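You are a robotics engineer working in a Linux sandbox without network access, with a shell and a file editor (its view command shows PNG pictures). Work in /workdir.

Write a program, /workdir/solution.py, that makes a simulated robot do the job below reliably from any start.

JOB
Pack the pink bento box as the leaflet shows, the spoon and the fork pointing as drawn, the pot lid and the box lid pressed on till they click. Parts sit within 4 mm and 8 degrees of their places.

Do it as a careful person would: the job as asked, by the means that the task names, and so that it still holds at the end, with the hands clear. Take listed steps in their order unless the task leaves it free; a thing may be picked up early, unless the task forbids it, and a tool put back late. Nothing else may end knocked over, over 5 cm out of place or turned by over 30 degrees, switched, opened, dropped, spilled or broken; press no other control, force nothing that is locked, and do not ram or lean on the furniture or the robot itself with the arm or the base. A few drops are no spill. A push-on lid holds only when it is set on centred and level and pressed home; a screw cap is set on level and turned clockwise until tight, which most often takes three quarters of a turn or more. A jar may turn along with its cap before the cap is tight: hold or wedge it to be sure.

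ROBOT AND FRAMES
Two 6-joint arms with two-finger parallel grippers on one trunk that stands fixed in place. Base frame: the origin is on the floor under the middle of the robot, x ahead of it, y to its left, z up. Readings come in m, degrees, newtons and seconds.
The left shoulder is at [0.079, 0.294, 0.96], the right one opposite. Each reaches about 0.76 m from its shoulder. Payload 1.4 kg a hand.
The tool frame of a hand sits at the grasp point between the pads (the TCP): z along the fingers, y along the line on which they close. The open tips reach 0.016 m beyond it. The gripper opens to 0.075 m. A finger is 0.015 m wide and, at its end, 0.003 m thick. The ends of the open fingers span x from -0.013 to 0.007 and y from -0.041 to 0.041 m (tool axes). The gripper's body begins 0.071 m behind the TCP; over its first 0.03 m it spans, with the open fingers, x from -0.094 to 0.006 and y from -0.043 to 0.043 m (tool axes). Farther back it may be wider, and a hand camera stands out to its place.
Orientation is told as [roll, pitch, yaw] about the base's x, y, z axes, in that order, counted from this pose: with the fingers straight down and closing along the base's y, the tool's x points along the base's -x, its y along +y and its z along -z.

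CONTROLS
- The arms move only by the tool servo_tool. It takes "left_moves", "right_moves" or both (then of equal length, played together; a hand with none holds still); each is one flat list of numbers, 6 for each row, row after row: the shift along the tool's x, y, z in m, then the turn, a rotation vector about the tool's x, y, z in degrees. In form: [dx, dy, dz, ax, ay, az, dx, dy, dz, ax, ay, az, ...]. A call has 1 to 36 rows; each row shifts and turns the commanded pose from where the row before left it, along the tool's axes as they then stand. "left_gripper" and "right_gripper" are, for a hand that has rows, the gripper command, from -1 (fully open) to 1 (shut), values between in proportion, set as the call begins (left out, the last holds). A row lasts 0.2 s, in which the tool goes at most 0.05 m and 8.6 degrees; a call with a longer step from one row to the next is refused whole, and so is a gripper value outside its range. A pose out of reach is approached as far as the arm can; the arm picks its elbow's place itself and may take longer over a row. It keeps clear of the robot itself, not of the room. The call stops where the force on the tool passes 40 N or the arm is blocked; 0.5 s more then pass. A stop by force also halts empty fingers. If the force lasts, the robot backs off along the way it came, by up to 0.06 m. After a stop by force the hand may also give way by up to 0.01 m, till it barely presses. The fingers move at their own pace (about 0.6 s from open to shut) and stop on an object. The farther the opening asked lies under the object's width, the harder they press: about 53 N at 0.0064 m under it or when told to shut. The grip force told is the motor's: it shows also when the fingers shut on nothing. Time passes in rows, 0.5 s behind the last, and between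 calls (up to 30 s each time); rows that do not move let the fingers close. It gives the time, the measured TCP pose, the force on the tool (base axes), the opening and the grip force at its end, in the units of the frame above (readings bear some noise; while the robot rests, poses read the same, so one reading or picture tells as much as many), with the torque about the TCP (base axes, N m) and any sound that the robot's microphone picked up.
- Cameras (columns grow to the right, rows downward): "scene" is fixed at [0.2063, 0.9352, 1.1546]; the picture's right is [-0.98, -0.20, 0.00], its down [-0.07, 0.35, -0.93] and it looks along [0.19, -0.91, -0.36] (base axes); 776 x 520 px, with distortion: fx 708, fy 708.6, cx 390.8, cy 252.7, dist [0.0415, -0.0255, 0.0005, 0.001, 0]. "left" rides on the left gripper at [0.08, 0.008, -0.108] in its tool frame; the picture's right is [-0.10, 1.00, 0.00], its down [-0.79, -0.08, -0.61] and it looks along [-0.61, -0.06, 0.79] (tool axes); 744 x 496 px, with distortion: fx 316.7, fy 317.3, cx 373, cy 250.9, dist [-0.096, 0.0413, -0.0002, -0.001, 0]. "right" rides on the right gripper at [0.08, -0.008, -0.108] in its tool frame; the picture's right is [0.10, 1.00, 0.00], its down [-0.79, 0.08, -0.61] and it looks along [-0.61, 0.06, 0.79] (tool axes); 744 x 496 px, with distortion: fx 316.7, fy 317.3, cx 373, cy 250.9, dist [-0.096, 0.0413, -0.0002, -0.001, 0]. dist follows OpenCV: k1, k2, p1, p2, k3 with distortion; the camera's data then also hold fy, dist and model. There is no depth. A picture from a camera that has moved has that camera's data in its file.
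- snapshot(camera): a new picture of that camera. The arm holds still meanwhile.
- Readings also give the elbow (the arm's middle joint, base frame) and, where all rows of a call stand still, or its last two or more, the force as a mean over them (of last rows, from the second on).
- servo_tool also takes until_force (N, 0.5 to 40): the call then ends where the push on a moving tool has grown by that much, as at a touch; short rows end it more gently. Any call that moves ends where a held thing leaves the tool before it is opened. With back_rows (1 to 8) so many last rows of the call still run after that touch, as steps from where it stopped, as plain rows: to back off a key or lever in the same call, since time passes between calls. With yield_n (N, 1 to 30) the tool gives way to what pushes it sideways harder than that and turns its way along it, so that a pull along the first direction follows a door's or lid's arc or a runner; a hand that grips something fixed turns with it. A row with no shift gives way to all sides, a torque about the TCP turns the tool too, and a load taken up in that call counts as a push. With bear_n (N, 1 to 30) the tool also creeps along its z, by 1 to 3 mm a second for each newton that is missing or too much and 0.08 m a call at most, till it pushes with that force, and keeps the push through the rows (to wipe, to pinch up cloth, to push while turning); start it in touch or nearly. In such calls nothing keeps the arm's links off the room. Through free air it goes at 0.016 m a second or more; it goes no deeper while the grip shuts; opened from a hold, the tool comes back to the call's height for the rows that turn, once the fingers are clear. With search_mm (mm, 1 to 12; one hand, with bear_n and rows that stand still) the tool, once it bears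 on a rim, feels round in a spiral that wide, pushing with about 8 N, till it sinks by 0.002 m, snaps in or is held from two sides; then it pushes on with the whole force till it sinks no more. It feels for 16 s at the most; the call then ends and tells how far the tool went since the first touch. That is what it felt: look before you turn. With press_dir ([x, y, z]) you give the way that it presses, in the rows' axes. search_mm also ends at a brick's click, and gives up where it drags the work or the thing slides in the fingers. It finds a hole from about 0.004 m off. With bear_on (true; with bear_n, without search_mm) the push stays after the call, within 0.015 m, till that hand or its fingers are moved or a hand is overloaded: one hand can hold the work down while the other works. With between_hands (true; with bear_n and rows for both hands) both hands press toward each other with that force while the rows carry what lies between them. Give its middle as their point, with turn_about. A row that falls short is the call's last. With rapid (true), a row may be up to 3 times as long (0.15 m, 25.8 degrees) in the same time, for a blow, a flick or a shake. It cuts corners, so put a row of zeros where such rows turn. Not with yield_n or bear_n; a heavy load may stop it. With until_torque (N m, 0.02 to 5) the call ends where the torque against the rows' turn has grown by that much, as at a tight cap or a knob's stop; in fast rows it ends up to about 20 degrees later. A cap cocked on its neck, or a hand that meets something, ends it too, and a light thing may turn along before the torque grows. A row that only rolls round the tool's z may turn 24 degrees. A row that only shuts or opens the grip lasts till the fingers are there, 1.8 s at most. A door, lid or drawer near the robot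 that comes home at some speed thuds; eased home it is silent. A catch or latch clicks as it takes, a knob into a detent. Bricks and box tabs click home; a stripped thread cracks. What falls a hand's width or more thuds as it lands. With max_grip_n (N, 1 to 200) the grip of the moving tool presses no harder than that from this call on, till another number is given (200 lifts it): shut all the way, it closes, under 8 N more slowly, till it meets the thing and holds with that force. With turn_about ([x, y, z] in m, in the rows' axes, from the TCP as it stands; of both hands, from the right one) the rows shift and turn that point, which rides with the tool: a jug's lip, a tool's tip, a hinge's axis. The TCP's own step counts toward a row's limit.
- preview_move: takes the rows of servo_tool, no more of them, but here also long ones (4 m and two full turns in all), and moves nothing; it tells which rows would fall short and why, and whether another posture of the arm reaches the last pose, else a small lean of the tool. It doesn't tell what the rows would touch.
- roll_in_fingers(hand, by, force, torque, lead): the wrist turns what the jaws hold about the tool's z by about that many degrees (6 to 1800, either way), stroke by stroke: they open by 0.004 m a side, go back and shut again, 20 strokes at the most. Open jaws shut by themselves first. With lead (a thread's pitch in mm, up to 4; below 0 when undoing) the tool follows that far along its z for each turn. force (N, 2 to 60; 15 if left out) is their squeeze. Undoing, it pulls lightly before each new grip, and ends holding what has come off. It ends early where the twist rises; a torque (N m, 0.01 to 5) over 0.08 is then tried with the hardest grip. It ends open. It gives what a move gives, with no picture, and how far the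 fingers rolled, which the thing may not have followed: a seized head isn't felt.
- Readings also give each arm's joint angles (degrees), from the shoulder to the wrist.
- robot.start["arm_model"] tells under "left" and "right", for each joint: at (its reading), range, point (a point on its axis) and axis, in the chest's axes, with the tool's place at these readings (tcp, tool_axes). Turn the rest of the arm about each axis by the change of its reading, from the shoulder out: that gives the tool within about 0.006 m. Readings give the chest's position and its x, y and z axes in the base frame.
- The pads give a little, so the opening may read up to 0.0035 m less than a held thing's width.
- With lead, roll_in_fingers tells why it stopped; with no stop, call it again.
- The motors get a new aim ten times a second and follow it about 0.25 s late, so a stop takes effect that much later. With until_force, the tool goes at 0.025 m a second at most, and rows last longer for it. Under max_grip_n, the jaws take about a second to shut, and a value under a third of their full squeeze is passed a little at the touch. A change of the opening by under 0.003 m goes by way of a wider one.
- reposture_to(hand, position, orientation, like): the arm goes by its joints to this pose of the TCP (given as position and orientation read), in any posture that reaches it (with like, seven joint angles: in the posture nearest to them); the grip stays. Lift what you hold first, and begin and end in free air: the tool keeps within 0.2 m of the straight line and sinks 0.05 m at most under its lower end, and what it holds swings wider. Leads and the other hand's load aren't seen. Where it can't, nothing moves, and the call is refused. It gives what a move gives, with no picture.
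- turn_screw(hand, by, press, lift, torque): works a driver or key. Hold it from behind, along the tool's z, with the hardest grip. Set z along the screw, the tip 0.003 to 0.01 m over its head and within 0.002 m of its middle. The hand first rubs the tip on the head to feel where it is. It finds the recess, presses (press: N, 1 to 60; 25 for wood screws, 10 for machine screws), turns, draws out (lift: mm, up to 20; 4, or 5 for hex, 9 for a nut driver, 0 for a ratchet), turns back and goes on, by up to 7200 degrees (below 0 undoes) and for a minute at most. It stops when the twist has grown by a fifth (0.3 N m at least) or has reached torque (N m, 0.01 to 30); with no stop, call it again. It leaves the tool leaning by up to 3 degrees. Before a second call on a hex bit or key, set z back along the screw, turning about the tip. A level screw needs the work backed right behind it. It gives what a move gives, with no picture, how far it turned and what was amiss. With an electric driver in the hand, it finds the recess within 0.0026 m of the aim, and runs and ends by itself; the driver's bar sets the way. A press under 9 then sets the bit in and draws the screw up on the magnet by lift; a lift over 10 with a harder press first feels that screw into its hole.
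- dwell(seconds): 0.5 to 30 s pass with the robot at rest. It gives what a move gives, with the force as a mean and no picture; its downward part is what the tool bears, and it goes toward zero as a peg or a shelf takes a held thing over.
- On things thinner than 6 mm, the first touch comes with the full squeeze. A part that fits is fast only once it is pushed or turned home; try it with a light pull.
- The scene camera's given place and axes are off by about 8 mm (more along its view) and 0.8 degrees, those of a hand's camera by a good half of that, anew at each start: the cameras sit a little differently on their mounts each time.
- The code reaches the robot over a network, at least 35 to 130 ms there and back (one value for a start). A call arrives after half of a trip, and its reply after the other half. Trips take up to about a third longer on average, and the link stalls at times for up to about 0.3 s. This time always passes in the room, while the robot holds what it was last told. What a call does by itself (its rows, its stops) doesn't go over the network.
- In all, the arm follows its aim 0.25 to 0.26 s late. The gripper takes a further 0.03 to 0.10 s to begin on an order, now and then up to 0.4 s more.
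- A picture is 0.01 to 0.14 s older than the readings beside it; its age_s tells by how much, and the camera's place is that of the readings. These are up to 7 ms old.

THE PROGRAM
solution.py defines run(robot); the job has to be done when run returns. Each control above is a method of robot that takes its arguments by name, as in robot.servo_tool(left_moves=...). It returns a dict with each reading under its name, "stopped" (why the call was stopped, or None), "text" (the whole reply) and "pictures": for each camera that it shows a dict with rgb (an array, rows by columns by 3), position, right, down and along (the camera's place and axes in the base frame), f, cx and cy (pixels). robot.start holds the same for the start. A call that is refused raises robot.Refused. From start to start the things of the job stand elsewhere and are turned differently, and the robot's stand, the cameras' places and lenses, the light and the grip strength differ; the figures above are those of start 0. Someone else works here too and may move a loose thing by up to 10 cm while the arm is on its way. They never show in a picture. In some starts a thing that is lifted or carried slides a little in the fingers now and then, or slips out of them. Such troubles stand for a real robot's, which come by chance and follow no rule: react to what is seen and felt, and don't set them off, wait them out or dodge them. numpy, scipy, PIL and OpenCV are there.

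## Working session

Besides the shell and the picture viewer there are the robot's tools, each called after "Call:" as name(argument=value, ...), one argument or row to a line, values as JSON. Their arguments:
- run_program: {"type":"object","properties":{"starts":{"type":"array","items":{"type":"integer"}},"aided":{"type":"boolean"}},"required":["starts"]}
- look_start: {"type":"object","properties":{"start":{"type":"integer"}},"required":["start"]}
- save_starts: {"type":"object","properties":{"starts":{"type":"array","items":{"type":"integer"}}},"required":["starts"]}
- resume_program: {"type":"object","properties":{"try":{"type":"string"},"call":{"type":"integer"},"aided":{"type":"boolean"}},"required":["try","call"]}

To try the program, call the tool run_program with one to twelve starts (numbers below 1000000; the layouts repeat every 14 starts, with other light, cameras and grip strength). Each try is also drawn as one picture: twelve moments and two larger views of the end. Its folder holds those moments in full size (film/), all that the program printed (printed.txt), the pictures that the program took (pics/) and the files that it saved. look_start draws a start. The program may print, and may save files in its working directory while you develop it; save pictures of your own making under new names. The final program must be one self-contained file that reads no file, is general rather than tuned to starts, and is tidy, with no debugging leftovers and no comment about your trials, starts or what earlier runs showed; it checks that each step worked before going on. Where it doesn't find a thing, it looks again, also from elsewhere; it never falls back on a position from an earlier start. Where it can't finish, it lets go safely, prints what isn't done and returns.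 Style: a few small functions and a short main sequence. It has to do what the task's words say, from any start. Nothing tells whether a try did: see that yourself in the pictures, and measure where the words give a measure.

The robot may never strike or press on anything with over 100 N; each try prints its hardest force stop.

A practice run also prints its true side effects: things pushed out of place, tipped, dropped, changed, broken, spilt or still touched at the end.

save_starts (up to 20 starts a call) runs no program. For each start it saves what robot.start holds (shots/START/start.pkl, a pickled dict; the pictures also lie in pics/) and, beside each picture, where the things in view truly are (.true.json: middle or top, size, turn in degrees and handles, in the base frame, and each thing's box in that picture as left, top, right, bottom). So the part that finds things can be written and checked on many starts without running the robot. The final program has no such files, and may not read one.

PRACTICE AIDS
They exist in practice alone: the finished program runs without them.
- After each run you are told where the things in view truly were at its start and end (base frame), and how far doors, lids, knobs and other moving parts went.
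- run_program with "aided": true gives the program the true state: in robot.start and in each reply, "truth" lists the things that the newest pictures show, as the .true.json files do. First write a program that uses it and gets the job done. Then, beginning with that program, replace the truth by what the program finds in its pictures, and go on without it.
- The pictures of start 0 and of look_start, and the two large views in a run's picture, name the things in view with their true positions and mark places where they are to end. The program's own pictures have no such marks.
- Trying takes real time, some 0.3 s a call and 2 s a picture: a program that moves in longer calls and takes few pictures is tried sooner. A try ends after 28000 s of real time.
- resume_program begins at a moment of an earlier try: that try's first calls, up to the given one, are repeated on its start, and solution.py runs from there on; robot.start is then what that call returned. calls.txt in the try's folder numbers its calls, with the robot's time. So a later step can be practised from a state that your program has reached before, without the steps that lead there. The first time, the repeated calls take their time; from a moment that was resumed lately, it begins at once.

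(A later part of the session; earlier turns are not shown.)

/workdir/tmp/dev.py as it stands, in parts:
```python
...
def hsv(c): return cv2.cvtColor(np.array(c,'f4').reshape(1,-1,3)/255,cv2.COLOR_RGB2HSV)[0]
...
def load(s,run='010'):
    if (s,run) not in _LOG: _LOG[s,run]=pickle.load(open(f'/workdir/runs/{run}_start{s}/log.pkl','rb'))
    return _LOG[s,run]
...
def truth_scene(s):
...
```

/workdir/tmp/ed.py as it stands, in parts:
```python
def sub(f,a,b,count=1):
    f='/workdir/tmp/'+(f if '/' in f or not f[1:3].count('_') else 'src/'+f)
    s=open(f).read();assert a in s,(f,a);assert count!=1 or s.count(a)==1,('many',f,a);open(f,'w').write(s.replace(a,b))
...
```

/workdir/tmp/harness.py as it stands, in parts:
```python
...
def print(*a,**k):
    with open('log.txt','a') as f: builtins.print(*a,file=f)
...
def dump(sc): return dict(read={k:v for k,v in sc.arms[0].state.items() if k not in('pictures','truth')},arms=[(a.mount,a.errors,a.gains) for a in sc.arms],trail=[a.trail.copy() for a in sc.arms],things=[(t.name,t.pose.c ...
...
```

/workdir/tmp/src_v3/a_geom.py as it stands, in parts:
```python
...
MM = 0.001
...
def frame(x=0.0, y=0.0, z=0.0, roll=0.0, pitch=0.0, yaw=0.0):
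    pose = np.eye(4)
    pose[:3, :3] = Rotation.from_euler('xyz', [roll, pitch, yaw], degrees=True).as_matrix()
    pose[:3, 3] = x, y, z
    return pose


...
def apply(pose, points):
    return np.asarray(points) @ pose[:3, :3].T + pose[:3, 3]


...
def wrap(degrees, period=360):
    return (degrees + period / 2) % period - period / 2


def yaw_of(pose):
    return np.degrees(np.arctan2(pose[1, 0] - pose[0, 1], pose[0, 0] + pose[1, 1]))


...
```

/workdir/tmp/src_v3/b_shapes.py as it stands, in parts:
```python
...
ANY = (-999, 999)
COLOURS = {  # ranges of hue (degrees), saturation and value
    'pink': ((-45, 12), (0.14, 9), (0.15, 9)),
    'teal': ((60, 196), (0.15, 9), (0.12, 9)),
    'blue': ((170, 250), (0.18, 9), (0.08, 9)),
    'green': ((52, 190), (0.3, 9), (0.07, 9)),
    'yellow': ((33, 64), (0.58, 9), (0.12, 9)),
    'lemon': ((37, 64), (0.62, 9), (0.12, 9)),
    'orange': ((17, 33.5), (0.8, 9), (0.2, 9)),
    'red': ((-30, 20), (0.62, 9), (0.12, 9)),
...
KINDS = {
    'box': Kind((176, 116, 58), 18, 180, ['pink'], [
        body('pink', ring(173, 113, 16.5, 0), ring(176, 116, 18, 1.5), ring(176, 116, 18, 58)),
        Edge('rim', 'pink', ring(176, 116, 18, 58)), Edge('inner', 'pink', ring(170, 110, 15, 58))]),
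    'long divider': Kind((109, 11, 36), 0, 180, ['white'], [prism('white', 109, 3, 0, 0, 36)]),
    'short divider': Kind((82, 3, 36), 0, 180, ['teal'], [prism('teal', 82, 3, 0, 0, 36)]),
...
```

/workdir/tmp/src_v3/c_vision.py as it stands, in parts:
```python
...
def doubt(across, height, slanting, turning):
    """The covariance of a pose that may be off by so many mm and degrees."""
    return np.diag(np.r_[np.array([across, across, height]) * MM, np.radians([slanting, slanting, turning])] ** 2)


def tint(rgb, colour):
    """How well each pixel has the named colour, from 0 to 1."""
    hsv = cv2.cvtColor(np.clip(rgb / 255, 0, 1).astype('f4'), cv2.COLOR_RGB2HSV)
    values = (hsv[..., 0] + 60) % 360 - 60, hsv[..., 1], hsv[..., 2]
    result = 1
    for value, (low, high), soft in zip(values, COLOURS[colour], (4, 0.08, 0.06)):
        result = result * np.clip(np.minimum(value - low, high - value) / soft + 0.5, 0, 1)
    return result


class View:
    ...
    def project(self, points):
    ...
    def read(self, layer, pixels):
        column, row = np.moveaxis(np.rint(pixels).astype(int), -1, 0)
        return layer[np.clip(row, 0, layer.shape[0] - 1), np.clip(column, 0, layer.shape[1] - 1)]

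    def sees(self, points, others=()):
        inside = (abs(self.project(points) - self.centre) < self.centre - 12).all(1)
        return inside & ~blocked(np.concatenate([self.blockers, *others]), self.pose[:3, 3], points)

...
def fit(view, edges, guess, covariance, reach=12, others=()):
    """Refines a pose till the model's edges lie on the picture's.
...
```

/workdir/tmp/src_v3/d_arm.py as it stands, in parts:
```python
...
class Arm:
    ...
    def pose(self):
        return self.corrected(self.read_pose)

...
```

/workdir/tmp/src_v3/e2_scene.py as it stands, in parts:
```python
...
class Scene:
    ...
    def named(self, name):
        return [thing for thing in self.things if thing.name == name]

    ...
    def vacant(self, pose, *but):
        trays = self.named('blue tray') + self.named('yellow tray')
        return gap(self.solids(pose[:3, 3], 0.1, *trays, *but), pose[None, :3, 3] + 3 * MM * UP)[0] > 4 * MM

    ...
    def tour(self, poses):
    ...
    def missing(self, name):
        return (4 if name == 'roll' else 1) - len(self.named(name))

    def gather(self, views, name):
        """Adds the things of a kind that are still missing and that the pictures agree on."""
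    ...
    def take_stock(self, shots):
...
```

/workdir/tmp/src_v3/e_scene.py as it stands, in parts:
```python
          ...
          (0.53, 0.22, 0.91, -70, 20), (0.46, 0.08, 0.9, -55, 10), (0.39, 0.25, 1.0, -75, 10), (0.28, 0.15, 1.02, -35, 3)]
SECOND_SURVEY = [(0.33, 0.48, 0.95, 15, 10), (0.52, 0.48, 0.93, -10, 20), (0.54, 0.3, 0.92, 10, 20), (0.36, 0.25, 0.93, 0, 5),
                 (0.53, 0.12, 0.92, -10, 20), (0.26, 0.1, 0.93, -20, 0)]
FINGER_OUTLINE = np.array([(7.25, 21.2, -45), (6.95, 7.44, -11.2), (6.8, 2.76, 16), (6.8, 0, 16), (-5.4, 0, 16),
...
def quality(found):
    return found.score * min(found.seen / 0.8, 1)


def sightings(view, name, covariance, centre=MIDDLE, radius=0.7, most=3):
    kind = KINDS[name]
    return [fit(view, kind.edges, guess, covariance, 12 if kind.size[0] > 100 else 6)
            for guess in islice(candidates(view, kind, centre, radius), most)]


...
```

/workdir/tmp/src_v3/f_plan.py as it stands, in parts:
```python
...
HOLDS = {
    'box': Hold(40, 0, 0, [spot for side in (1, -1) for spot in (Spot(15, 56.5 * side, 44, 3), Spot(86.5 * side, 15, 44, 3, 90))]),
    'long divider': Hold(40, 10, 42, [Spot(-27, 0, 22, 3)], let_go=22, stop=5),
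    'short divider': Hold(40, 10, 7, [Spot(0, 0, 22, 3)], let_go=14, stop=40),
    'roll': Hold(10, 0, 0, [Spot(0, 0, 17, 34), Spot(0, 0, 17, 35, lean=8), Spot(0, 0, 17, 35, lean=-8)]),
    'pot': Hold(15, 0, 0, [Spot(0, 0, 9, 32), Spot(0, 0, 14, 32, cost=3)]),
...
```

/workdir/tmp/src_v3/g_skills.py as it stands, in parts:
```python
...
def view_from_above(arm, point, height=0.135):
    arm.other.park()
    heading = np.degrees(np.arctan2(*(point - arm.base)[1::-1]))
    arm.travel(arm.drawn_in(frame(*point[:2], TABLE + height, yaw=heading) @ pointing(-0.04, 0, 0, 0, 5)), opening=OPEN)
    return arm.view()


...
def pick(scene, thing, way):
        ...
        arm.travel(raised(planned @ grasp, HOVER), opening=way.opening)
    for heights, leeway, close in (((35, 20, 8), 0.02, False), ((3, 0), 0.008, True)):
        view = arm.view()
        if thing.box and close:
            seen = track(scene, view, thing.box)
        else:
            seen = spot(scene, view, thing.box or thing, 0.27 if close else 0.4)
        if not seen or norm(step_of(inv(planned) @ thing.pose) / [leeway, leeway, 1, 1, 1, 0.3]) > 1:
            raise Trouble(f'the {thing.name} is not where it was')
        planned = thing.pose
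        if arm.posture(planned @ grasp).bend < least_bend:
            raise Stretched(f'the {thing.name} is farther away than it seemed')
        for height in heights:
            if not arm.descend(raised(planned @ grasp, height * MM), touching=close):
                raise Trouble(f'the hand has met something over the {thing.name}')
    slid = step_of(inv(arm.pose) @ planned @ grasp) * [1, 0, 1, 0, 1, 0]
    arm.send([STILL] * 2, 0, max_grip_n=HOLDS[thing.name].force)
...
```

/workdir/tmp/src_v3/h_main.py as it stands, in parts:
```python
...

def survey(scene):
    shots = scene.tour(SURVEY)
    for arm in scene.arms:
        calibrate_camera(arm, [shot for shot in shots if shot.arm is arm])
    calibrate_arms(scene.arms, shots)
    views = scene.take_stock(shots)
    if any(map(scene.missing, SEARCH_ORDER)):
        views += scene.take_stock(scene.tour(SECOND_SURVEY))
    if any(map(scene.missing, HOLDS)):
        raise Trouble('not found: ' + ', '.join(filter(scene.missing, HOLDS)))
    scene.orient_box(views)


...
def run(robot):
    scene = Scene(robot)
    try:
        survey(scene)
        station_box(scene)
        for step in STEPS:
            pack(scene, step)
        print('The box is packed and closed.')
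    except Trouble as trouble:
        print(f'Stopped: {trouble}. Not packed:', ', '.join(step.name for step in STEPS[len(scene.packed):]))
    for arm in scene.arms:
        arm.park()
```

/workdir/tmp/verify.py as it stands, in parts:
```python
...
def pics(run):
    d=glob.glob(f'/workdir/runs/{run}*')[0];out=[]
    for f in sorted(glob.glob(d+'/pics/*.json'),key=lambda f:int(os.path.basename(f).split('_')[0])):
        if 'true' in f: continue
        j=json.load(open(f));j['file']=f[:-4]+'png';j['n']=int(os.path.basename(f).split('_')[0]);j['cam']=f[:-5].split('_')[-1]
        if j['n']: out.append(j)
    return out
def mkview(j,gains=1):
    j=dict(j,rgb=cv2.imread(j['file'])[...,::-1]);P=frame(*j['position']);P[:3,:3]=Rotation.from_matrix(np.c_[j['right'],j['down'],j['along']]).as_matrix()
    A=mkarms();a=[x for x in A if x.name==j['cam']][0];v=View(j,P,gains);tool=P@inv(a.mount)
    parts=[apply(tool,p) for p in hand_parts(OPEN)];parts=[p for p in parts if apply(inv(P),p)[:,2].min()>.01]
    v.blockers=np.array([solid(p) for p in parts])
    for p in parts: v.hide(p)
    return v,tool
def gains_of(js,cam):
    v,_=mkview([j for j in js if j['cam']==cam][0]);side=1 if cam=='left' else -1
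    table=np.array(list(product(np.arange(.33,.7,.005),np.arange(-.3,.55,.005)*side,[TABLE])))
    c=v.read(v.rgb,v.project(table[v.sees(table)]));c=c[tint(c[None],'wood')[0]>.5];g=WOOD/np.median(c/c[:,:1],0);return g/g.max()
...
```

```bash
cd /workdir/tmp; export OMP_NUM_THREADS=1 OPENBLAS_NUM_THREADS=1; cat > q57.py <<'E'
exec(open('verify.py').read().split('def measure')[0])
DEFS={'A':((17,33.5),(0.8,9),(0.2,9)),'B':((17,33.5),(0.73,9),(0.2,9)),'C':((17,32),(0.69,9),(0.2,9)),'D':((17,31),(0.64,9),(0.2,9))}
runs={}
for d in sorted(glob.glob('/workdir/runs/0*')):
    b=os.path.basename(d);r=int(b[:3]);s=int(b.split('start')[1])
    if (22<=r<=35 or r==55) and len(glob.glob(d+'/pics/*.png'))>25: runs.setdefault(s,b)
TR={s:truth_scene(s).named('fork')[0].pose for s in range(14)}
out={}
for s,b in list(runs.items())[int(sys.argv[1])::2]:
    js=pics(b);js=[j for j in js[:14] if j['cam']=='right'];g=gains_of(js,'right');P=TR[s%14];res={k:[] for k in DEFS};px=[]
    for j in js:
        v,tool=mkview(j,g)
        for k,c in DEFS.items():
            COLOURS['orange']=c
            for f in sightings(v,'fork',doubt(10,4,2,6),most=3):
                ok=norm((f.pose-P)[:2,3])<.04 and abs(wrap(yaw_of(f.pose)-yaw_of(P)))<20
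                res[k].append((j['n'],ok,quality(f),f.pose))
                if ok and k=='B' and quality(f)>.55:
                    pts=apply(f.pose,[(x*MM,0,11*MM) for x in range(-15,55,10)]+[(-32*MM,y*MM,8*MM) for y in (-5,0,5)])
                    px.append(hsv(v.read(v.rgb,v.project(pts))))
    out[s]=(b,res,px)
pickle.dump(out,open(f'q57_{sys.argv[1]}.pkl','wb'))
E
time (python q57.py 0 & python q57.py 1; wait)
cat > q58.py <<'E'
from dev import *
o=pickle.load(open('q57_0.pkl','rb'))|pickle.load(open('q57_1.pkl','rb'))
S={k:[] for k in 'ABCD'}
for s in sorted(o,key=lambda s:(s%14,s)):
    b,res,px=o[s];line=[]
    for k,r in res.items():
        good=sorted([q for n,ok,q,_ in r if ok],reverse=True)+[0,0];bad=max([q for n,ok,q,_ in r if not ok],default=0)
        line.append(f'{good[0]:.2f} {good[1]:.2f} x{bad:.2f}');S[k].append((good[0],good[1],bad))
    p=np.vstack(px) if px else np.zeros((1,3))
    if s%14 in(3,4,6,8) or np.percentile(p[:,1],5)<.82: print(s%14,s,' | '.join(line),'h',np.percentile(p[:,0],[5,95]).round(),'s',np.percentile(p[:,1],[2,50]).round(2))
for k in S: a=np.array(S[k]);print(k,a.mean(0),a[:,0].min(),a[:,2].max())
E
python q58.py
```

```text
0 42 0.60 0.58 x0.43 | 0.69 0.64 x0.51 | 0.64 0.53 x0.43 | 0.61 0.50 x0.38 h [26. 29.] s [0.79 0.82]
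1 71 0.76 0.58 x0.44 | 0.76 0.74 x0.52 | 0.75 0.72 x0.52 | 0.69 0.67 x0.50 h [26. 29.] s [0.77 0.8 ]
1 85 0.77 0.71 x0.47 | 0.81 0.80 x0.54 | 0.80 0.80 x0.67 | 0.79 0.78 x0.54 h [25. 29.] s [0.76 0.79]
1 99 0.79 0.79 x0.54 | 0.81 0.79 x0.55 | 0.80 0.72 x0.59 | 0.76 0.67 x0.46 h [26. 30.] s [0.79 0.85]
2 58 0.75 0.69 x0.47 | 0.74 0.72 x0.49 | 0.66 0.63 x0.43 | 0.57 0.55 x0.46 h [26. 29.] s [0.8  0.83]
3 31 0.61 0.53 x0.55 | 0.69 0.62 x0.52 | 0.72 0.63 x0.54 | 0.73 0.62 x0.56 h [28. 29.] s [0.86 0.89]
3 45 0.60 0.53 x0.46 | 0.67 0.65 x0.56 | 0.69 0.66 x0.57 | 0.72 0.66 x0.59 h [28. 29.] s [0.83 0.86]
3 59 0.52 0.32 x0.43 | 0.72 0.66 x0.59 | 0.76 0.70 x0.61 | 0.77 0.70 x0.58 h [28. 30.] s [0.79 0.81]
3 73 0.43 0.37 x0.38 | 0.71 0.64 x0.55 | 0.72 0.71 x0.56 | 0.73 0.71 x0.56 h [26. 28.] s [0.78 0.82]
3 87 0.56 0.53 x0.49 | 0.68 0.61 x0.56 | 0.70 0.62 x0.57 | 0.72 0.60 x0.60 h [29. 29.] s [0.88 0.91]
3 101 0.60 0.46 x0.71 | 0.68 0.44 x0.74 | 0.76 0.71 x0.57 | 0.76 0.68 x0.63 h [29. 29.] s [0.9  0.91]
4 32 0.77 0.76 x0.47 | 0.74 0.57 x0.44 | 0.69 0.54 x0.45 | 0.58 0.53 x0.45 h [28. 29.] s [0.87 0.91]
4 46 0.79 0.76 x0.49 | 0.76 0.75 x0.53 | 0.77 0.74 x0.52 | 0.75 0.71 x0.52 h [27. 29.] s [0.85 0.89]
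4 60 0.80 0.76 x0.45 | 0.85 0.78 x0.47 | 0.86 0.76 x0.53 | 0.80 0.75 x0.55 h [27. 29.] s [0.83 0.87]
4 74 0.80 0.73 x0.52 | 0.77 0.73 x0.55 | 0.75 0.63 x0.58 | 0.74 0.67 x0.59 h [28. 29.] s [0.87 0.89]
4 88 0.61 0.50 x0.40 | 0.75 0.61 x0.50 | 0.75 0.61 x0.54 | 0.65 0.62 x0.55 h [25. 27.] s [0.79 0.83]
4 102 0.80 0.71 x0.56 | 0.79 0.72 x0.58 | 0.78 0.72 x0.60 | 0.73 0.70 x0.51 h [28. 31.] s [0.87 0.88]
5 47 0.69 0.63 x0.45 | 0.79 0.74 x0.66 | 0.75 0.70 x0.65 | 0.71 0.66 x0.52 h [25. 27.] s [0.78 0.79]
5 75 0.78 0.72 x0.53 | 0.82 0.78 x0.57 | 0.77 0.75 x0.58 | 0.72 0.67 x0.52 h [26. 28.] s [0.79 0.81]
6 34 0.50 0.36 x0.43 | 0.56 0.44 x0.44 | 0.59 0.54 x0.43 | 0.59 0.58 x0.43 h [29. 30.] s [0.91 0.93]
6 48 0.70 0.46 x0.50 | 0.71 0.60 x0.48 | 0.74 0.60 x0.48 | 0.72 0.61 x0.50 h [28. 33.] s [0.56 0.92]
6 62 0.68 0.00 x0.50 | 0.72 0.00 x0.52 | 0.73 0.00 x0.50 | 0.75 0.00 x0.42 h [29. 30.] s [0.95 0.95]
6 76 0.50 0.38 x0.37 | 0.57 0.50 x0.41 | 0.60 0.54 x0.46 | 0.61 0.53 x0.41 h [28. 29.] s [0.88 0.9 ]
6 90 0.48 0.23 x0.40 | 0.52 0.44 x0.40 | 0.51 0.50 x0.39 | 0.51 0.46 x0.34 h [0. 0.] s [0. 0.]
7 91 0.52 0.50 x0.76 | 0.52 0.52 x0.76 | 0.74 0.49 x0.68 | 0.41 0.17 x0.73 h [0. 0.] s [0. 0.]
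8 36 0.52 0.00 x0.49 | 0.66 0.36 x0.37 | 0.76 0.34 x0.47 | 0.81 0.35 x0.50 h [24. 27.] s [0.7  0.78]
8 50 0.00 0.00 x0.00 | 0.53 0.00 x0.51 | 0.61 0.36 x0.37 | 0.73 0.32 x0.48 h [0. 0.] s [0. 0.]
8 64 0.49 0.00 x0.51 | 0.71 0.35 x0.43 | 0.80 0.00 x0.55 | 0.82 0.00 x0.44 h [24. 27.] s [0.71 0.78]
8 78 0.00 0.00 x0.00 | 0.56 0.00 x0.53 | 0.64 0.32 x0.38 | 0.75 0.33 x0.47 h [23. 26.] s [0.66 0.73]
8 92 0.43 0.00 x0.53 | 0.71 0.33 x0.45 | 0.78 0.00 x0.48 | 0.76 0.00 x0.44 h [24. 28.] s [0.73 0.81]
9 79 0.75 0.55 x0.55 | 0.75 0.62 x0.56 | 0.59 0.58 x0.55 | 0.56 0.51 x0.50 h [26. 35.] s [0.79 0.82]
10 38 0.67 0.54 x0.40 | 0.80 0.76 x0.58 | 0.76 0.69 x0.52 | 0.73 0.63 x0.51 h [25. 31.] s [0.75 0.79]
10 52 0.46 0.00 x0.00 | 0.80 0.61 x0.50 | 0.76 0.58 x0.46 | 0.74 0.55 x0.52 h [25. 28.] s [0.73 0.76]
10 66 0.81 0.71 x0.53 | 0.83 0.71 x0.55 | 0.75 0.67 x0.51 | 0.75 0.62 x0.51 h [27. 29.] s [0.8  0.85]
11 53 0.79 0.73 x0.51 | 0.79 0.73 x0.49 | 0.76 0.59 x0.52 | 0.73 0.57 x0.52 h [27. 29.] s [0.81 0.86]
11 67 0.63 0.55 x0.48 | 0.70 0.55 x0.51 | 0.66 0.51 x0.52 | 0.51 0.50 x0.52 h [26. 30.] s [0.79 0.86]
13 41 0.74 0.72 x0.46 | 0.74 0.71 x0.45 | 0.66 0.57 x0.42 | 0.63 0.55 x0.42 h [27. 30.] s [0.82 0.88]
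13 55 0.73 0.68 x0.81 | 0.74 0.68 x0.81 | 0.72 0.65 x0.69 | 0.69 0.59 x0.60 h [27. 34.] s [0.81 0.87]
A [0.67 0.56 0.49] 0.0 0.8134960132201364
B [0.73 0.63 0.54] 0.5170280811311427 0.8065355281691933
C [0.7  0.59 0.52] 0.5100971310326392 0.7044920351294125
D [0.65 0.53 0.49] 0.0 0.7293299863263454
real	3m10.488s
user	5m57.647s
sys	0m4.362s
```

```bash
cd /workdir/tmp; export OMP_NUM_THREADS=1 OPENBLAS_NUM_THREADS=1; cat > q59.py <<'E'
exec(open('verify.py').read().split('def measure')[0])
A=((17,33.5),(0.8,9),(0.2,9));B=((17,33.5),(0.73,9),(0.2,9))
DEFS={'A':[A],'B':[B],'E':[((17,33.5),(0.77,9),(0.2,9)),((17,28),(0.63,9),(0.2,9))],'F':[((17,33.5),(0.75,9),(0.2,9)),((17,29.5),(0.66,9),(0.2,9))]}
t0=tint;CUR=[None]
def tint2(rgb,colour):
    if colour!='orange': return t0(rgb,colour)
    o=0
    for c in CUR[0]: COLOURS['orange']=c;o=np.maximum(o,t0(rgb,'orange'))
    return o
import dev;dev.tint=tint2
runs={}
for d in sorted(glob.glob('/workdir/runs/0*')):
    b=os.path.basename(d);r=int(b[:3]);s=int(b.split('start')[1])
    if (22<=r<=35 or r==55) and len(glob.glob(d+'/pics/*.png'))>25: runs.setdefault(s,b)
TR={s:truth_scene(s).named('fork')[0].pose for s in range(14)}
out={}
for s,b in list(runs.items())[int(sys.argv[1])::2]:
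    al=pics(b);js=[j for j in al[:14] if j['cam']=='right'];g=gains_of(js,'right');P=TR[s%14];res={k:[] for k in DEFS};close={k:[] for k in DEFS}
    for j in js:
        v,tool=mkview(j,g)
        if v.sees(P[None,:3,3]).sum()==0: continue
        for k,c in DEFS.items():
            CUR[0]=c
            for f in sightings(v,'fork',doubt(10,4,2,6),most=3):
                ok=norm((f.pose-P)[:2,3])<.07 and abs(wrap(yaw_of(f.pose)-yaw_of(P)))<25
                res[k].append((j['n'],ok,quality(f),f.pose))
    n=0
    for j in al[60:]:
        if j['cam']!='right' or norm(np.array(j['position'][:2])-P[:2,3])>.2 or j['position'][2]>.96: continue
        v,tool=mkview(j,g)
        if norm((tool-P)[:2,3])>.05 or n>1: continue
        n+=1
        for k,c in DEFS.items():
            CUR[0]=c
            F=sightings(v,'fork',doubt(6,5,2,4),centre=P[:3,3],radius=.06,most=3)
            r=[f for f in F if abs(wrap(yaw_of(f.pose)-yaw_of(P)))<25]
            if not r: close[k].append((j['n'],0,0));continue
            f=max(r,key=lambda f:f.score)
            fl=max(fit(v,KINDS['fork'].edges,f.pose@frame(x=dx,yaw=180),doubt(6,2,.5,4),12).score for dx in(0,.01,-.01))
            close[k].append((j['n'],f.score,fl))
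    out[s]=(b,res,close)
pickle.dump(out,open(f'q59_{sys.argv[1]}.pkl','wb'))
E
time (python q59.py 0 & python q59.py 1; wait)
cat > q60.py <<'E'
from dev import *
o=pickle.load(open('q59_0.pkl','rb'))|pickle.load(open('q59_1.pkl','rb'))
S={k:[] for k in 'ABEF'};C={k:[] for k in 'ABEF'}
for s in sorted(o,key=lambda s:(s%14,s)):
    b,res,close=o[s];line=[]
    for k,r in res.items():
        good=sorted([q for n,ok,q,_ in r if ok],reverse=True)+[0,0];bad=max([q for n,ok,q,_ in r if not ok],default=0)
        line.append(f'{good[0]:.2f} x{bad:.2f}'+''.join(f' [{a:.2f} {c:.2f}]' for _,a,c in close[k][:1]));S[k].append((good[0],good[1],bad));C[k]+=[x[1:] for x in close[k][:1]]
    if s%14 in(3,6,8) or min(x[-1][0] for x in list(S.values())[1:])<.66: print(s%14,s,' | '.join(line))
for k in S: a=np.array(S[k]);c=np.array(C[k]);c=c[c[:,0]>0];print(k,a.mean(0),np.sort(a[:,0])[:4],a[:,2].max(),'close',len(c),c.mean(0),np.sort(c[:,0])[:4],np.sort(c[:,1])[-4:],np.sort(c[:,0]-c[:,1])[:4])
E
python q60.py
```

```text
3 31 0.61 x0.55 | 0.69 x0.52 | 0.73 x0.55 | 0.72 x0.55
3 45 0.60 x0.46 | 0.67 x0.56 | 0.67 x0.54 | 0.73 x0.52
3 59 0.52 x0.43 [0.59 0.33] | 0.72 x0.59 [0.56 0.29] | 0.72 x0.57 [0.57 0.33] | 0.75 x0.60 [0.57 0.31]
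3 73 0.43 x0.38 [0.66 0.32] | 0.71 x0.55 [0.56 0.27] | 0.71 x0.55 [0.64 0.29] | 0.73 x0.57 [0.56 0.24]
3 87 0.56 x0.49 | 0.68 x0.56 | 0.69 x0.53 | 0.71 x0.57
3 101 0.71 x0.53 [0.61 0.42] | 0.74 x0.55 [0.51 0.53] | 0.77 x0.57 [0.56 0.50] | 0.77 x0.60 [0.53 0.54]
6 34 0.50 x0.43 [0.43 0.27] | 0.56 x0.44 [0.64 0.33] | 0.60 x0.43 [0.60 0.33] | 0.61 x0.44 [0.63 0.33]
6 48 0.70 x0.50 [0.70 0.40] | 0.71 x0.48 [0.69 0.39] | 0.73 x0.48 [0.70 0.39] | 0.74 x0.50 [0.69 0.40]
6 62 0.68 x0.50 [0.68 0.39] | 0.72 x0.52 [0.61 0.36] | 0.70 x0.52 [0.66 0.38] | 0.70 x0.51 [0.61 0.37]
6 76 0.50 x0.37 [0.61 0.33] | 0.57 x0.41 [0.47 0.30] | 0.57 x0.40 [0.53 0.31] | 0.58 x0.41 [0.50 0.31]
6 90 0.48 x0.40 [0.54 0.31] | 0.52 x0.40 [0.54 0.29] | 0.55 x0.40 [0.58 0.31] | 0.54 x0.43 [0.57 0.30]
8 36 0.52 x0.49 [0.70 0.32] | 0.66 x0.37 [0.70 0.35] | 0.88 x0.51 [0.74 0.35] | 0.84 x0.51 [0.70 0.36]
8 50 0.00 x0.00 [0.46 0.34] | 0.53 x0.51 [0.67 0.37] | 0.78 x0.48 [0.69 0.38] | 0.67 x0.38 [0.67 0.37]
8 64 0.49 x0.51 [0.71 0.42] | 0.71 x0.43 [0.71 0.39] | 0.88 x0.49 [0.73 0.40] | 0.84 x0.51 [0.72 0.39]
8 78 0.00 x0.00 [0.43 0.31] | 0.56 x0.53 [0.59 0.31] | 0.79 x0.48 [0.62 0.33] | 0.73 x0.44 [0.57 0.29]
8 92 0.43 x0.53 | 0.71 x0.45 | 0.85 x0.52 | 0.81 x0.51
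9 37 0.63 x0.42 | 0.64 x0.42 | 0.64 x0.42 | 0.64 x0.42
9 65 0.54 x0.52 [0.67 0.51] | 0.61 x0.52 [0.68 0.51] | 0.61 x0.52 [0.69 0.52] | 0.61 x0.52 [0.68 0.53]
9 93 0.68 x0.52 [0.60 0.39] | 0.66 x0.52 [0.59 0.38] | 0.66 x0.52 [0.57 0.36] | 0.66 x0.52 [0.58 0.41]
13 83 0.61 x0.42 [0.76 0.37] | 0.60 x0.42 [0.76 0.37] | 0.61 x0.42 [0.76 0.37] | 0.60 x0.42 [0.76 0.37]
A [0.68 0.57 0.47] [0.   0.   0.43 0.43] 0.58958812201219 close 55 [0.71 0.41] [0.43 0.43 0.46 0.54] [0.53 0.54 0.54 0.6 ] [0.11 0.12 0.15 0.16]
B [0.73 0.63 0.51] [0.52 0.53 0.56 0.56] 0.5946491710380896 close 55 [0.71 0.42] [0.47 0.51 0.54 0.56] [0.53 0.53 0.54 0.69] [-0.02  0.06  0.17  0.17]
E [0.75 0.65 0.51] [0.55 0.57 0.6  0.61] 0.6128554892261736 close 55 [0.72 0.41] [0.53 0.56 0.57 0.57] [0.53 0.53 0.54 0.54] [0.06 0.17 0.21 0.21]
F [0.75 0.65 0.52] [0.54 0.58 0.6  0.61] 0.598841768187697 close 55 [0.71 0.42] [0.5  0.53 0.56 0.56] [0.53 0.54 0.55 0.7 ] [-0.01  0.04  0.14  0.15]
real	3m20.488s
user	6m6.670s
sys	0m4.207s
```

```bash
cd /workdir/runs; for d in 02[2-9]* 03[0-5]* 055*; do f=$d/printed.txt; [ -f $f ] && echo "$d: $(grep -E 'Trying again|Stopped|packed and' $f | sed 's/Trying again: the //; s/ is not where it was/ moved/; s/The box is packed and closed./OK/' | cut -c1-70 | tr '\n' '|' | cut -c1-260)"; done | grep -E "slipped|Stopped" ; cd ../tmp; cat src/f_plan.py
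```

```text
032_start76: pot lid moved.|lid slipped out.|OK|
034_start78: long divider does not slip in.|roll slipped out.|fork does not slip in.|OK|
035_start87: long divider was not gripped.|long divider moved.|Stopped: the long divider is nowhere to be seen. Not packed: long divi|
055_start92: Stopped: not found: fork. Not packed: long divider, short divider, rol|


# ---------------------------------------------------------------- planning

HOVER = 0.06
# Where the fingertips go in a thing's frame and how wide it is there (mm), their heading and lean, and what that costs
Spot = namedtuple('Spot', 'x y z width heading lean cost', defaults=(0, 0, 0))
# The grip in N, by how many degrees the closing fingers may twist and tip the thing, by how many mm they let go,
# and what it costs to set it down on the way
Hold = namedtuple('Hold', 'force twist tip spots let_go stop', defaults=(6, 3.5))
HANDLE = [Spot(0, 0, 2.5, 14), Spot(38, 0, 2.5, 14, cost=3)]
HOLDS = {
    'box': Hold(40, 0, 0, [spot for side in (1, -1) for spot in (Spot(15, 56.5 * side, 44, 3), Spot(86.5 * side, 15, 44, 3, 90))]),
    'long divider': Hold(40, 10, 42, [Spot(-27, 0, 22, 3)], let_go=22, stop=5),
    'short divider': Hold(40, 10, 7, [Spot(0, 0, 22, 3)], let_go=14, stop=40),
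    'roll': Hold(10, 0, 0, [Spot(0, 0, 17, 34), Spot(0, 0, 17, 35, lean=8), Spot(0, 0, 17, 35, lean=-8)]),
    'pot': Hold(15, 0, 0, [Spot(0, 0, 9, 32), Spot(0, 0, 14, 32, cost=3)]),
    'cup': Hold(10, 0, 0, [Spot(0, 0, 11, 43.5)], let_go=9),
    'pot lid': Hold(20, 0, 0, [Spot(0, 0, 4, 33.5)]),
    'tomato': Hold(8, 0, 0, [Spot(0, 0, 7.5, 27)], let_go=3),
    'deck': Hold(40, 0, 7, [Spot(0, 0, 5, 6)]),
    'fork': Hold(25, 30, 7, HANDLE + [Spot(-33, 0, 2, 22, cost=4)]),
    'spoon': Hold(25, 30, 7, HANDLE + [Spot(-43, 0, 2, 26, cost=4)]),
    'lid': Hold(40, 10, 7, [Spot(0, 0, 14.5, 16)]),
}
# A way to hold a thing that is at a given pose: the tool goes to pose @ turn @ grasp
Way = namedtuple('Way', 'cost arm grasp width turn opening')
Move = namedtuple('Move', 'cost pick place')


def cost_of(option):
    return option.cost


@cache
def grasps(name):
    """Tool poses in the thing's frame, each with its spot, the frame of that spot, and its tilt."""
    period, result = KINDS[name].period, []
    for spot, back, tilt in product(HOLDS[name].spots, (0, 180) if period else (0,), [*range(0, 51, 5), 53, 56, 58]):
        height = spot.z + 4 * np.cos(np.radians(tilt)) + 6.8 * np.sin(np.radians(tilt))
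        pivot = frame(yaw=back * (period == 180)) @ frame(spot.x * MM, spot.y * MM, height * MM, yaw=back * (period == 360))
        result.append((pivot @ pointing(0, 0, 0, spot.heading, tilt, spot.lean) @ frame(z=-0.012), spot, pivot, tilt))
    return result


@cache
def turns(name, picking):
    """The turns of a thing that do no harm, each with its cost and how much wider the hand opens, the cheapest first."""
    hold, period = HOLDS[name], KINDS[name].period
    if picking and period:
        options = [(4 * (yaw / (hold.twist + 1)) ** 2 + abs(yaw) / 10 + 0.45 * abs(roll) ** 0.7,
                    frame(roll=roll, yaw=yaw), 0.6 * abs(yaw) + 0.35 * max(abs(roll) - 7, 0))
                   for yaw, roll in product(range(-hold.twist, hold.twist + 1, 10), range(-hold.tip, hold.tip + 1, 7))]
    else:
        options = [(0, frame(yaw=yaw), 0) for yaw in range(0, 360, 360 if name == 'box' else period or 10)]
    margins = [(0, 22, 0), (0.8, 14, 0), (2.5, 8, 0)] if picking else [(0, hold.let_go, 0)]
    margins += [(7, 8, 2.8), (7, 8, -2.8)] * (picking and period == 360)
    return sorted(((cost + extra, turn @ frame(y=aside * MM), (wider + margin) * MM)
                   for (cost, turn, wider), (extra, margin, aside) in product(options, margins)), key=lambda item: item[0])


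def strain(arm, tool, points, solids, care):
    """How awkward a tool pose is: near the joints' limits, near other things, or unsteady with a straight arm."""
    slack, bend, *_ = arm.posture(tool)
    if slack < 2 or arm.posture(raised(tool, HOVER)).slack < 0:
        return np.inf
    hand = apply(tool, points)
    room = min(gap(solids, hand).min(), hand[points[:, 2] < -0.04, 2].min() - TABLE) / MM
    return ((max(20 - slack, 0) / 9) ** 2 + 2 / slack + care * (max(80 - bend, 0) / 25) ** 2 + (max(40 - bend, 0) / 7) ** 2
            + (max(8 - room, 0) / 4) ** 2 + 3 * max(-room, 0) + 15 * (room < -0.7))


def ways(scene, thing, pose, purpose, budget=np.inf):
    """For each arm and grasp, the best way to 'pick' the thing from the pose, or to 'stop' or 'place' it there."""
    solids, picking, result = scene.solids(pose[:3, 3], 0.2, thing), purpose == 'pick', []
    choices = list(product(scene.arms, grasps(thing.name)))
    for (arm, (grasp, spot, pivot, tilt)), limit in zip(choices, np.broadcast_to(budget, len(choices))):
        best = Way(np.inf, arm, grasp, spot.width * MM, None, None)
        cost = spot.cost * picking + ((tilt - 18) / 25) ** 2 + abs(spot.lean) / 16
        if purpose == 'place':
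            cost += np.inf if spot.cost else (max(tilt - 30, 0) / 7) ** 2
        for extra, turn, wider in turns(thing.name, picking):
            if cost + extra + 0.05 >= min(best.cost, limit):
                break
            turn, opening = pivot @ turn @ inv(pivot) if picking else turn, min(best.width + wider, OPEN)
            tool = pose @ turn @ grasp
            total = cost + extra + strain(arm, tool, hand_points(opening, best.width), solids, 0.2 if picking else 1)
            if picking and total < best.cost:
                total += 3 * sum(norm(step_of(inv(tool) @ tried) / np.repeat([0.02, 0.25], 3)) < 1 for tried in thing.tried)
                if not thing.box:  # the camera has to see it from there
                    total += 6 * blocked(solids, (tool @ arm.mount)[:3, 3], (pose @ pivot)[None, :3, 3])[0]
                if thing.kind.period and norm(step_of(turn)[3:]) > 0.15:
                    total += 6 * (gap(solids, apply(pose @ turn @ inv(thing.pose), thing.corners())).min() < 2 * MM)
            best = min(best, best._replace(cost=total, turn=turn, opening=opening), key=cost_of)
        result.append(best)
    return result


def best_move(picks, places):
    return min((Move(pick.cost + place.cost, pick, place) for pick, place in zip(picks, places)), key=cost_of)


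def upright(picks):
    """What the fingers tip far sits askew in them, so such a pick will only do for a stop."""
    return [way if way.turn is None or way.turn[2, 2] > 0.98 else way._replace(cost=np.inf) for way in picks]


def free_pose(scene, thing, yaws, wanted, ignored=()):
    """An upright pose on the table or on a tray, with room about it, near the wanted place and the first yaw."""
    step = 5 * MM
    grid = np.stack(np.meshgrid(np.arange(0.18, 0.7, step), np.arange(-0.55, 0.55, step), [TABLE + 9 * MM]), -1)[:, :, 0]
    table = ConvexHull(np.vstack([other.corners()[:, :2] for other in scene.things if other.name != 'leaflet'])).equations
    room = gap(scene.solids(MIDDLE, 1, thing, *ignored), grid.reshape(-1, 3)).reshape(grid.shape[:2])
    room = np.minimum(room, 0.02 - (grid[..., :2] @ table[:, :2].T + table[:, 2]).max(2)).astype('f4')
    costs = []
    for yaw in yaws:
        shape = np.zeros((51, 51), 'u1')
        cells = apply(frame(yaw=yaw), ring(*thing.kind.size[:2], thing.kind.corner, 0))[:, :2] / step + 25
        cv2.fillConvexPoly(shape, np.rint(cells).astype('i4'), 1)
        least = cv2.erode(room, shape, borderValue=0)
        costs.append(norm(grid[..., :2] - wanted, axis=2) + abs(yaw - yaws[0]) * MM - 3 * np.minimum(least, 0.035) + (least < 6 * MM))
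    turn, row, column = np.unravel_index(np.argmin(costs), np.shape(costs))
    return scene.standing(frame(*grid[row, column], yaw=yaws[turn]))


def plan(scene, thing, goal, purpose):
    """The move to the goal, or to a stop on the way where the thing can be taken anew; and that stop."""
    picks, places = ways(scene, thing, thing.pose, 'pick'), ways(scene, thing, goal, purpose)
    pick_costs, place_costs = np.minimum([[way.cost for way in picks], [way.cost for way in places]], 999)
    best, stop = best_move(upright(picks), places), None
    total, stop_cost = best.cost, HOLDS[thing.name].stop
    for y, yaw in product((0.15, -0.15, 0), range(0, thing.kind.period or 1, 45)):
        if total > pick_costs.min() + place_costs.min() + stop_cost + 0.7:
            pose = free_pose(scene, thing, [yaw], (0.41, y))
            first = best_move(picks, ways(scene, thing, pose, 'stop', total - stop_cost - place_costs.min() - pick_costs))
            if first.cost < np.inf:
                repicks = ways(scene, thing, pose, 'pick', total - stop_cost - first.cost - place_costs)
                second = best_move(upright(repicks), places)
                if first.cost + stop_cost + second.cost < total:
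                    best, stop, total = first, pose, first.cost + stop_cost + second.cost
    return best, stop
```

```bash
cd /workdir/tmp; export OMP_NUM_THREADS=1 OPENBLAS_NUM_THREADS=1; cat ed.py; cat build.py; cat > e60.py <<'E'
from ed import sub
sub('src/b_shapes.py',"COLOURS = {  # ranges of hue (degrees), saturation and value","COLOURS = {  # ranges of hue (degrees), saturation and value; a second set is for where the light glares")
sub('src/b_shapes.py',"((17, 33.5), (0.8, 9), (0.2, 9)),","((17, 33.5), (0.77, 9), (0.2, 9), (17, 28), (0.63, 9), (0.2, 9)),")
sub('src/c_vision.py',"""    result = 1
    for value, (low, high), soft in zip(values, COLOURS[colour], (4, 0.08, 0.06)):
        result = result * np.clip(np.minimum(value - low, high - value) / soft + 0.5, 0, 1)
    return result
""","""    within = [np.clip(np.minimum(value - low, high - value) / soft + 0.5, 0, 1)
              for value, (low, high), soft in zip(values * 2, COLOURS[colour], (4, 0.08, 0.06) * 2)]
    return np.reshape(within, (-1, 3, *rgb.shape[:-1])).prod(1).max(0)
""")
sub('src/e_scene.py',"""SECOND_SURVEY = [(0.33, 0.48, 0.95, 15, 10), (0.52, 0.48, 0.93, -10, 20), (0.54, 0.3, 0.92, 10, 20), (0.36, 0.25, 0.93, 0, 5),
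                 (0.53, 0.12, 0.92, -10, 20), (0.26, 0.1, 0.93, -20, 0)]""","""SECOND_SURVEY = [(0.28, 0.37, 0.95, 60, 0), (0.33, 0.48, 0.95, 15, 10), (0.52, 0.48, 0.93, -10, 20), (0.54, 0.3, 0.92, 10, 20),
                 (0.36, 0.25, 0.93, 0, 5), (0.53, 0.12, 0.92, -10, 20), (0.26, 0.1, 0.93, -20, 0)]""")
sub('src/h_main.py',"""def survey(scene):
""","""def look_closer(scene, views, name):
    \"\"\"Looks from nearby at whatever faintly resembles a thing that is still missing.\"\"\"
    hints = [hint for view in views for hint in sightings(view, name, doubt(10, 3, 0.7, 6)) if scene.vacant(hint.pose)]
    for hint in sorted(hints, key=quality, reverse=True)[:4]:
        if scene.missing(name) and scene.vacant(hint.pose):
            point = hint.pose[:3, 3]
            scene.gather([view_from_above(min(scene.arms, key=lambda arm: norm(arm.base - point)), point)], name)


def survey(scene):
""")
sub('src/h_main.py',"""        views += scene.take_stock(scene.tour(SECOND_SURVEY))
""","""        views += scene.take_stock(scene.tour(SECOND_SURVEY))
    for name in filter(scene.missing, HOLDS):
        look_closer(scene, views, name)
""")
E
python e60.py; cat src/d_arm.py; sed -n 1,59p src/b2_arm.py
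```

```text
def sub(f,a,b,count=1):
    f='/workdir/tmp/'+(f if '/' in f or not f[1:3].count('_') else 'src/'+f)
    s=open(f).read();assert a in s,(f,a);assert count!=1 or s.count(a)==1,('many',f,a);open(f,'w').write(s.replace(a,b))
def between(f,a,b,new):
    f='/workdir/tmp/'+(f if '/' in f or not f[1:3].count('_') else 'src/'+f)
    s=open(f).read();i=s.index(a);j=s.index(b,i+1) if b else len(s);open(f,'w').write(s[:i]+new+s[j:])
import sys,glob
src=''.join(open(f).read() for f in sorted(glob.glob('/workdir/tmp/src/[a-h]*_*.py')))
if len(sys.argv)>1:
    src+='\n\n'+open('/workdir/tmp/harness.py').read()+''.join(open('/workdir/tmp/'+f).read() for f in sys.argv[1:])
compile(src,'solution.py','exec');open('/workdir/solution.py','w').write(src);print(len(src.splitlines()),'lines')


# ---------------------------------------------------------------- an arm

TRAVEL_HEIGHT = TABLE + 0.135
FRICTION = np.radians([0.12, 0.78, 0.4, 0.4, 0.3, 0.35])  # how far a moving joint trails its command
STIFFNESS = np.array([80, 80, 80, 10, 10, 10])  # N m a radian
SAG = 0.05  # radians that the shoulder gives for each metre of reach
STILL = np.zeros(6)
Shot = namedtuple('Shot', 'arm picture hands')  # hands: each arm's read pose and opening


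class Trouble(Exception):
    """A step did not work."""


class Blocked(Trouble):
    """A thing that is still held did not get to its place."""


class Stretched(Trouble):
    """A thing is in sight, but the planned grasp would leave the arm so straight that it sways."""


class Arm:
    """One arm with its camera. Poses are true ones, unless they are called read."""

    def __init__(self, robot, name, state):
        self.robot, self.name, self.state = robot, name, state
        self.side = 1 if name == 'left' else -1
        self.base = np.array([0.06, 0.3 * self.side, 0.96])
        along, right = unit(np.array([[-0.609, -0.06 * self.side, 0.791], [-0.0977 * self.side, 0.9952, 0]]))
        self.mount = frame(0.08, 0.008 * self.side, -0.108)
        self.mount[:3, :3] = Rotation.from_matrix(np.c_[right, cross(along, right), along]).as_matrix()
        self.errors = np.r_[np.zeros(9), SAG]  # of the joints' readings, a shift, and the sag
        self.trail = np.zeros(6)  # how far the joints are behind their commands
        self.gains = np.ones(3)
        self.other = None

    def reading(self, what):
        return self.state[f'{self.name}_{what}']

    @property
    def read_pose(self):
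        return frame(*self.reading('position'), *self.reading('orientation')) @ DOWNWARD

    @property
    def pose(self):
        return self.corrected(self.read_pose)

    @property
    def opening(self):
        return self.reading('gripper_width')

    def leverage(self, read):
        """How each of the errors shifts and turns the tool."""
        *_, points, axes = posture(self.base, read)
        joints = np.r_[cross(axes, read[:3, 3] - points).T, axes.T]
        return np.c_[joints, np.eye(6, 3), joints[:, 1] * (norm((points[3] - points[1])[:2]) - 0.25)]

    def corrected(self, read, change=None):
        change = self.leverage(read) @ self.errors if change is None else change
        pose = motion(change) @ read
        pose[:3, 3] = read[:3, 3] + change[:3]
        return pose

    def aim(self, pose):
        """What the readings tell when the tool is truly at the pose."""
        read = pose
        for _ in range(3):
            read = self.corrected(pose, -self.leverage(read) @ self.errors)
        return read

    def posture(self, pose):
        return posture(self.base, self.corrected(pose, -self.leverage(pose) @ self.errors))

    def drawn_in(self, pose):
        """The pose, moved toward the shoulder till the arm reaches it with ease."""
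        inward = frame(*unit((self.base - pose[:3, 3]) * [1, 1, 0]) * 0.005)
        for steps in range(50):
            nearer = np.linalg.matrix_power(inward, steps) @ pose
            if self.posture(nearer).slack > 5:
                return nearer
        return pose

    def send(self, rows, opening=None, **options):
        if opening is not None:
            options[f'{self.name}_gripper'] = float(np.clip(1 - 2 * opening / OPEN, -1, 1))
        for first in range(0, len(rows), 36):
            moves = np.ravel(rows[first:first + 36]).tolist()
            try:
                self.state.update(self.robot.servo_tool(**{f'{self.name}_moves': moves}, **options))
            except self.robot.Refused as refusal:
                raise Trouble(f'a move was refused ({refusal})') from refusal
            if self.state['stopped']:
                return False
        return True

    def come_to_rest(self):
        for _ in range(5):
            before = self.read_pose
            if not self.send([STILL]) or norm((self.read_pose - before)[:3, 3]) < 1.5 * MM:
                return

    def joint_step(self, start, end):
        change = np.r_[(end - start)[:3, 3], step_of(end @ inv(start))[3:]]
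        return np.linalg.lstsq(self.leverage(start)[:, :6], change, 1e-3)[0]

    def command(self, read):
        """What to command for the joints to come to rest at a pose."""
        return self.corrected(read, self.leverage(read)[:, :6] @ self.trail)

    def follow(self, *poses, stride=0.045, touching=False, push=0, **options):
        """Moves in straight lines, allowing for the joints' friction; tells whether nothing stopped it.

        Where it may be touching something, a miss is not taken for a drift. It ends pushing down by so many N.
        """
        reached = self.read_pose
        commands = [self.command(reached)]
        for goal in map(self.aim, poses):
            load = -push * self.leverage(goal)[2, :6] / STIFFNESS
            self.trail = FRICTION * np.clip((self.joint_step(reached, goal) + load) / (0.3 * FRICTION), -1, 1)
            commands += [self.command(reached)] * (len(poses) == 1)
            self.trail += load
            commands.append(self.command(goal))
            reached = goal
        rows = []
        for start, end in zip(commands, commands[1:]):
            step = step_of(inv(start) @ end)
            unbending = abs(np.log((posture(self.base, start).bend + 5) / (posture(self.base, end).bend + 5)))
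            count = int(max(norm(step[:3]) / stride, np.degrees(norm(step[3:])) / 8, unbending / 0.08)) + 1
            rows += [np.r_[step[:3] @ motion(step * i / count)[:3, :3], np.degrees(step[3:])] / count for i in range(count)]
        done = self.send(rows, **options)
        if done and abs(self.joint_step(self.read_pose, reached)[:3]).max() > 0.025 and not (touching or push):
            self.come_to_rest()
        miss = self.joint_step(self.read_pose, reached)
        self.trail = done * (self.trail + (miss if touching or push else 0.4 * np.clip(miss, -FRICTION, FRICTION)))
        return done

    def descend(self, pose, touching):
        """Tells whether the hand got down to the pose. It tries twice, for friction alone may hold it up."""
        for _ in range(2):
            done = self.follow(pose, touching=touching)
            if not done or (self.pose - pose)[2, 3] < 6 * MM:
                return done
        return False

    def polar(self, pose):
        x, y, _ = pose[:3, 3] - self.base
        return np.r_[np.hypot(x, y), np.arctan2(y, x), pose[2, 3], angles_of(pose)]

    def travel(self, *goals, **options):
        """Goes up, round the shoulder above all things, and down through the goals."""
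        start, end = self.polar(self.pose), self.polar(goals[0])
        above = [np.r_[p[:2], max(p[2], TRAVEL_HEIGHT), p[3:]] for p in (start, end)]
        if abs(start[1] - end[1]) > 0.15:
            above[1:1] = [np.r_[min(p[0], 0.5), p[1:]] for p in above]
        way = [p for a, b in zip(above, above[1:])
               for p in np.linspace(a, b, int((abs(b - a) / [0.04, 0.08, 0.04, 7, 7, 7]).max()) + 2)[:-1]]
        way = [pointing(self.base[0] + r * np.cos(a), self.base[1] + r * np.sin(a), *rest) for r, a, *rest in way + above[-1:]]
        return self.follow(*map(self.drawn_in, way), *goals, **options)

    def park(self):
        rest = pointing(0.25, 0.33 * self.side, 1.0, 0, 10)
        if norm(step_of(inv(rest) @ self.pose)) > 0.05:
            self.travel(rest, opening=OPEN)

    def shoot(self):
        picture = self.robot.snapshot(camera=self.name)['pictures'][self.name]
        return Shot(self, picture, {arm: (arm.read_pose, arm.opening) for arm in (self, self.other)})

    def view(self, shot=None):
        """A new picture, or the given one, with both hands marked as being in the way."""
        shot = shot or self.shoot()
        tools = {arm: arm.corrected(read) for arm, (read, _) in shot.hands.items()}
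        view = View(shot.picture, tools[self] @ self.mount, self.gains)
        parts = [apply(tools[arm], part) for arm, (_, opening) in shot.hands.items() for part in hand_parts(opening)]
        parts = [part for part in parts if apply(inv(view.pose), part)[:, 2].min() > 0.01]
        view.blockers = np.array([solid(part) for part in parts])
        for part in parts:
            view.hide(part)
        return view


# ---------------------------------------------------------------- the arms' build

SHOULDER_AHEAD, UPPER_ARM, FOREARM, WRIST_LINK = 0.02, 0.264, 0.2523, 0.0742
WRIST_IN_TOOL = np.array([-0.044, 0.0, -0.1665])
# of the turn outward, the upper arm's rise, the elbow's bend, and the wrist's three joints
JOINT_RANGES = np.array([[-68, 120], [-26, 175], [16, 158], [-72, 99.5], [-85, 85], [-113, 113]])
STAND_FRONT, STAND_TOP = 0.17, 0.88  # the robot keeps its hands off its stand
HAND_CORNERS = np.array([(x, y * side, z) for x, y, z in ((102, 22, -125), (7, 60, -58), (-90, 50, -58)) for side in (1, -1)]) * MM
OPEN = 0.075
# Slices through one finger in tool axes and mm: z, x from and to, thickness at these two
FINGER = [(16, -5.4, 6.8, 2.5, 2.8), (-11, -29, 7, 5, 7.4), (-35, -50, 7.2, 12, 17.2), (-48, -88, 7.3, 16, 22.5),
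          (-58, -88, 7.4, 27, 27)]
PALM = [((-95, 7), (-45, 45), (-100, -58)), ((-100, -15), (-32, 32), (-200, -100))]
CAMERA_BODY = frame(0.088, 0, -0.118, pitch=-37.6), ((-13, 13), (-22, 22), (-13, 13))
Posture = namedtuple('Posture', 'slack bend points axes')


def posture(base, tool):
    """At a tool pose: the degrees left to a limit, the elbow's bend, and the joints' points and axes."""
    wrist = apply(tool, WRIST_IN_TOOL)
    out = unit((wrist - base) * [1, 1, 0])
    side = np.array([-out[1], out[0], 0])
    swing = tool[:3, 2] @ side
    link = unit(tool[:3, 2] - swing * side)
    shoulder, knuckle = base + SHOULDER_AHEAD * out, wrist - WRIST_LINK * link
    span = knuckle - shoulder
    cosine = (span @ span - UPPER_ARM ** 2 - FOREARM ** 2) / (2 * UPPER_ARM * FOREARM)
    bend = np.arccos(np.clip(cosine, -1, 1))
    rise = np.arctan2(span[2], span @ out) + np.arctan2(FOREARM * np.sin(bend), UPPER_ARM + FOREARM * np.cos(bend))
    elbow = shoulder + UPPER_ARM * (np.cos(rise) * out + np.sin(rise) * UP)
    hinge = cross(link, side)
    angles = np.degrees([np.arctan2(out[1] * np.sign(base[1]), out[0]), rise, bend, rise - bend - np.arctan2(link[2], link @ out),
                         np.arcsin(swing), np.arctan2(hinge @ tool[:3, 1], -hinge @ tool[:3, 0])])
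    x, _, z = apply(tool, HAND_CORNERS).T
    slack = min(*(angles - JOINT_RANGES[:, 0]), *(JOINT_RANGES[:, 1] - angles), np.maximum(x - STAND_FRONT, z - STAND_TOP).min() / MM)
    return Posture(slack, angles[2], np.array([base, shoulder, elbow, knuckle, wrist, wrist]),
                   np.array([UP, side, side, side, hinge, tool[:3, 2]]))


def hand_parts(opening):
    """The eight corners of each convex part of a hand, in tool axes."""
    slices = [np.array([(back, 0, z), (back, thin, z), (front, 0, z), (front, thick, z)]) * MM + [0, opening / 2, 0]
              for z, back, front, thin, thick in FINGER]
    fingers = [np.vstack(pair) * [1, side, 1] for pair in zip(slices, slices[1:]) for side in (1, -1)]
    return fingers + [apply(pose, np.array(list(product(*spans)))[[0, 2, 4, 6, 1, 3, 5, 7]] * MM)
                      for pose, spans in [*product([np.eye(4)], PALM), CAMERA_BODY]]


@cache
def hand_points(opening, shut):
    """Points along the edges of a hand's parts, and where its fingertips pass as they shut that far."""
    ends = [(0, 4), (1, 5), (2, 6), (3, 7), (0, 2), (1, 3), (4, 6), (5, 7)]
    edges = [np.linspace(part[a], part[b], 14 if i < 4 and a % 2 and a + 4 == b else 5)
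             for i, part in enumerate(hand_parts(opening)) for a, b in ends]
    edges += [np.linspace(part[a], part[a + 1], 12) for part in hand_parts(opening)[-3:] for a in (2, 4, 6)]
    return np.vstack(edges + [np.linspace(tip[a], tip[a + 4], 5) for width in np.arange(shut + 3 * MM, opening, 4 * MM)
                              for tip in hand_parts(width)[:2] for a in (0, 2)])
```

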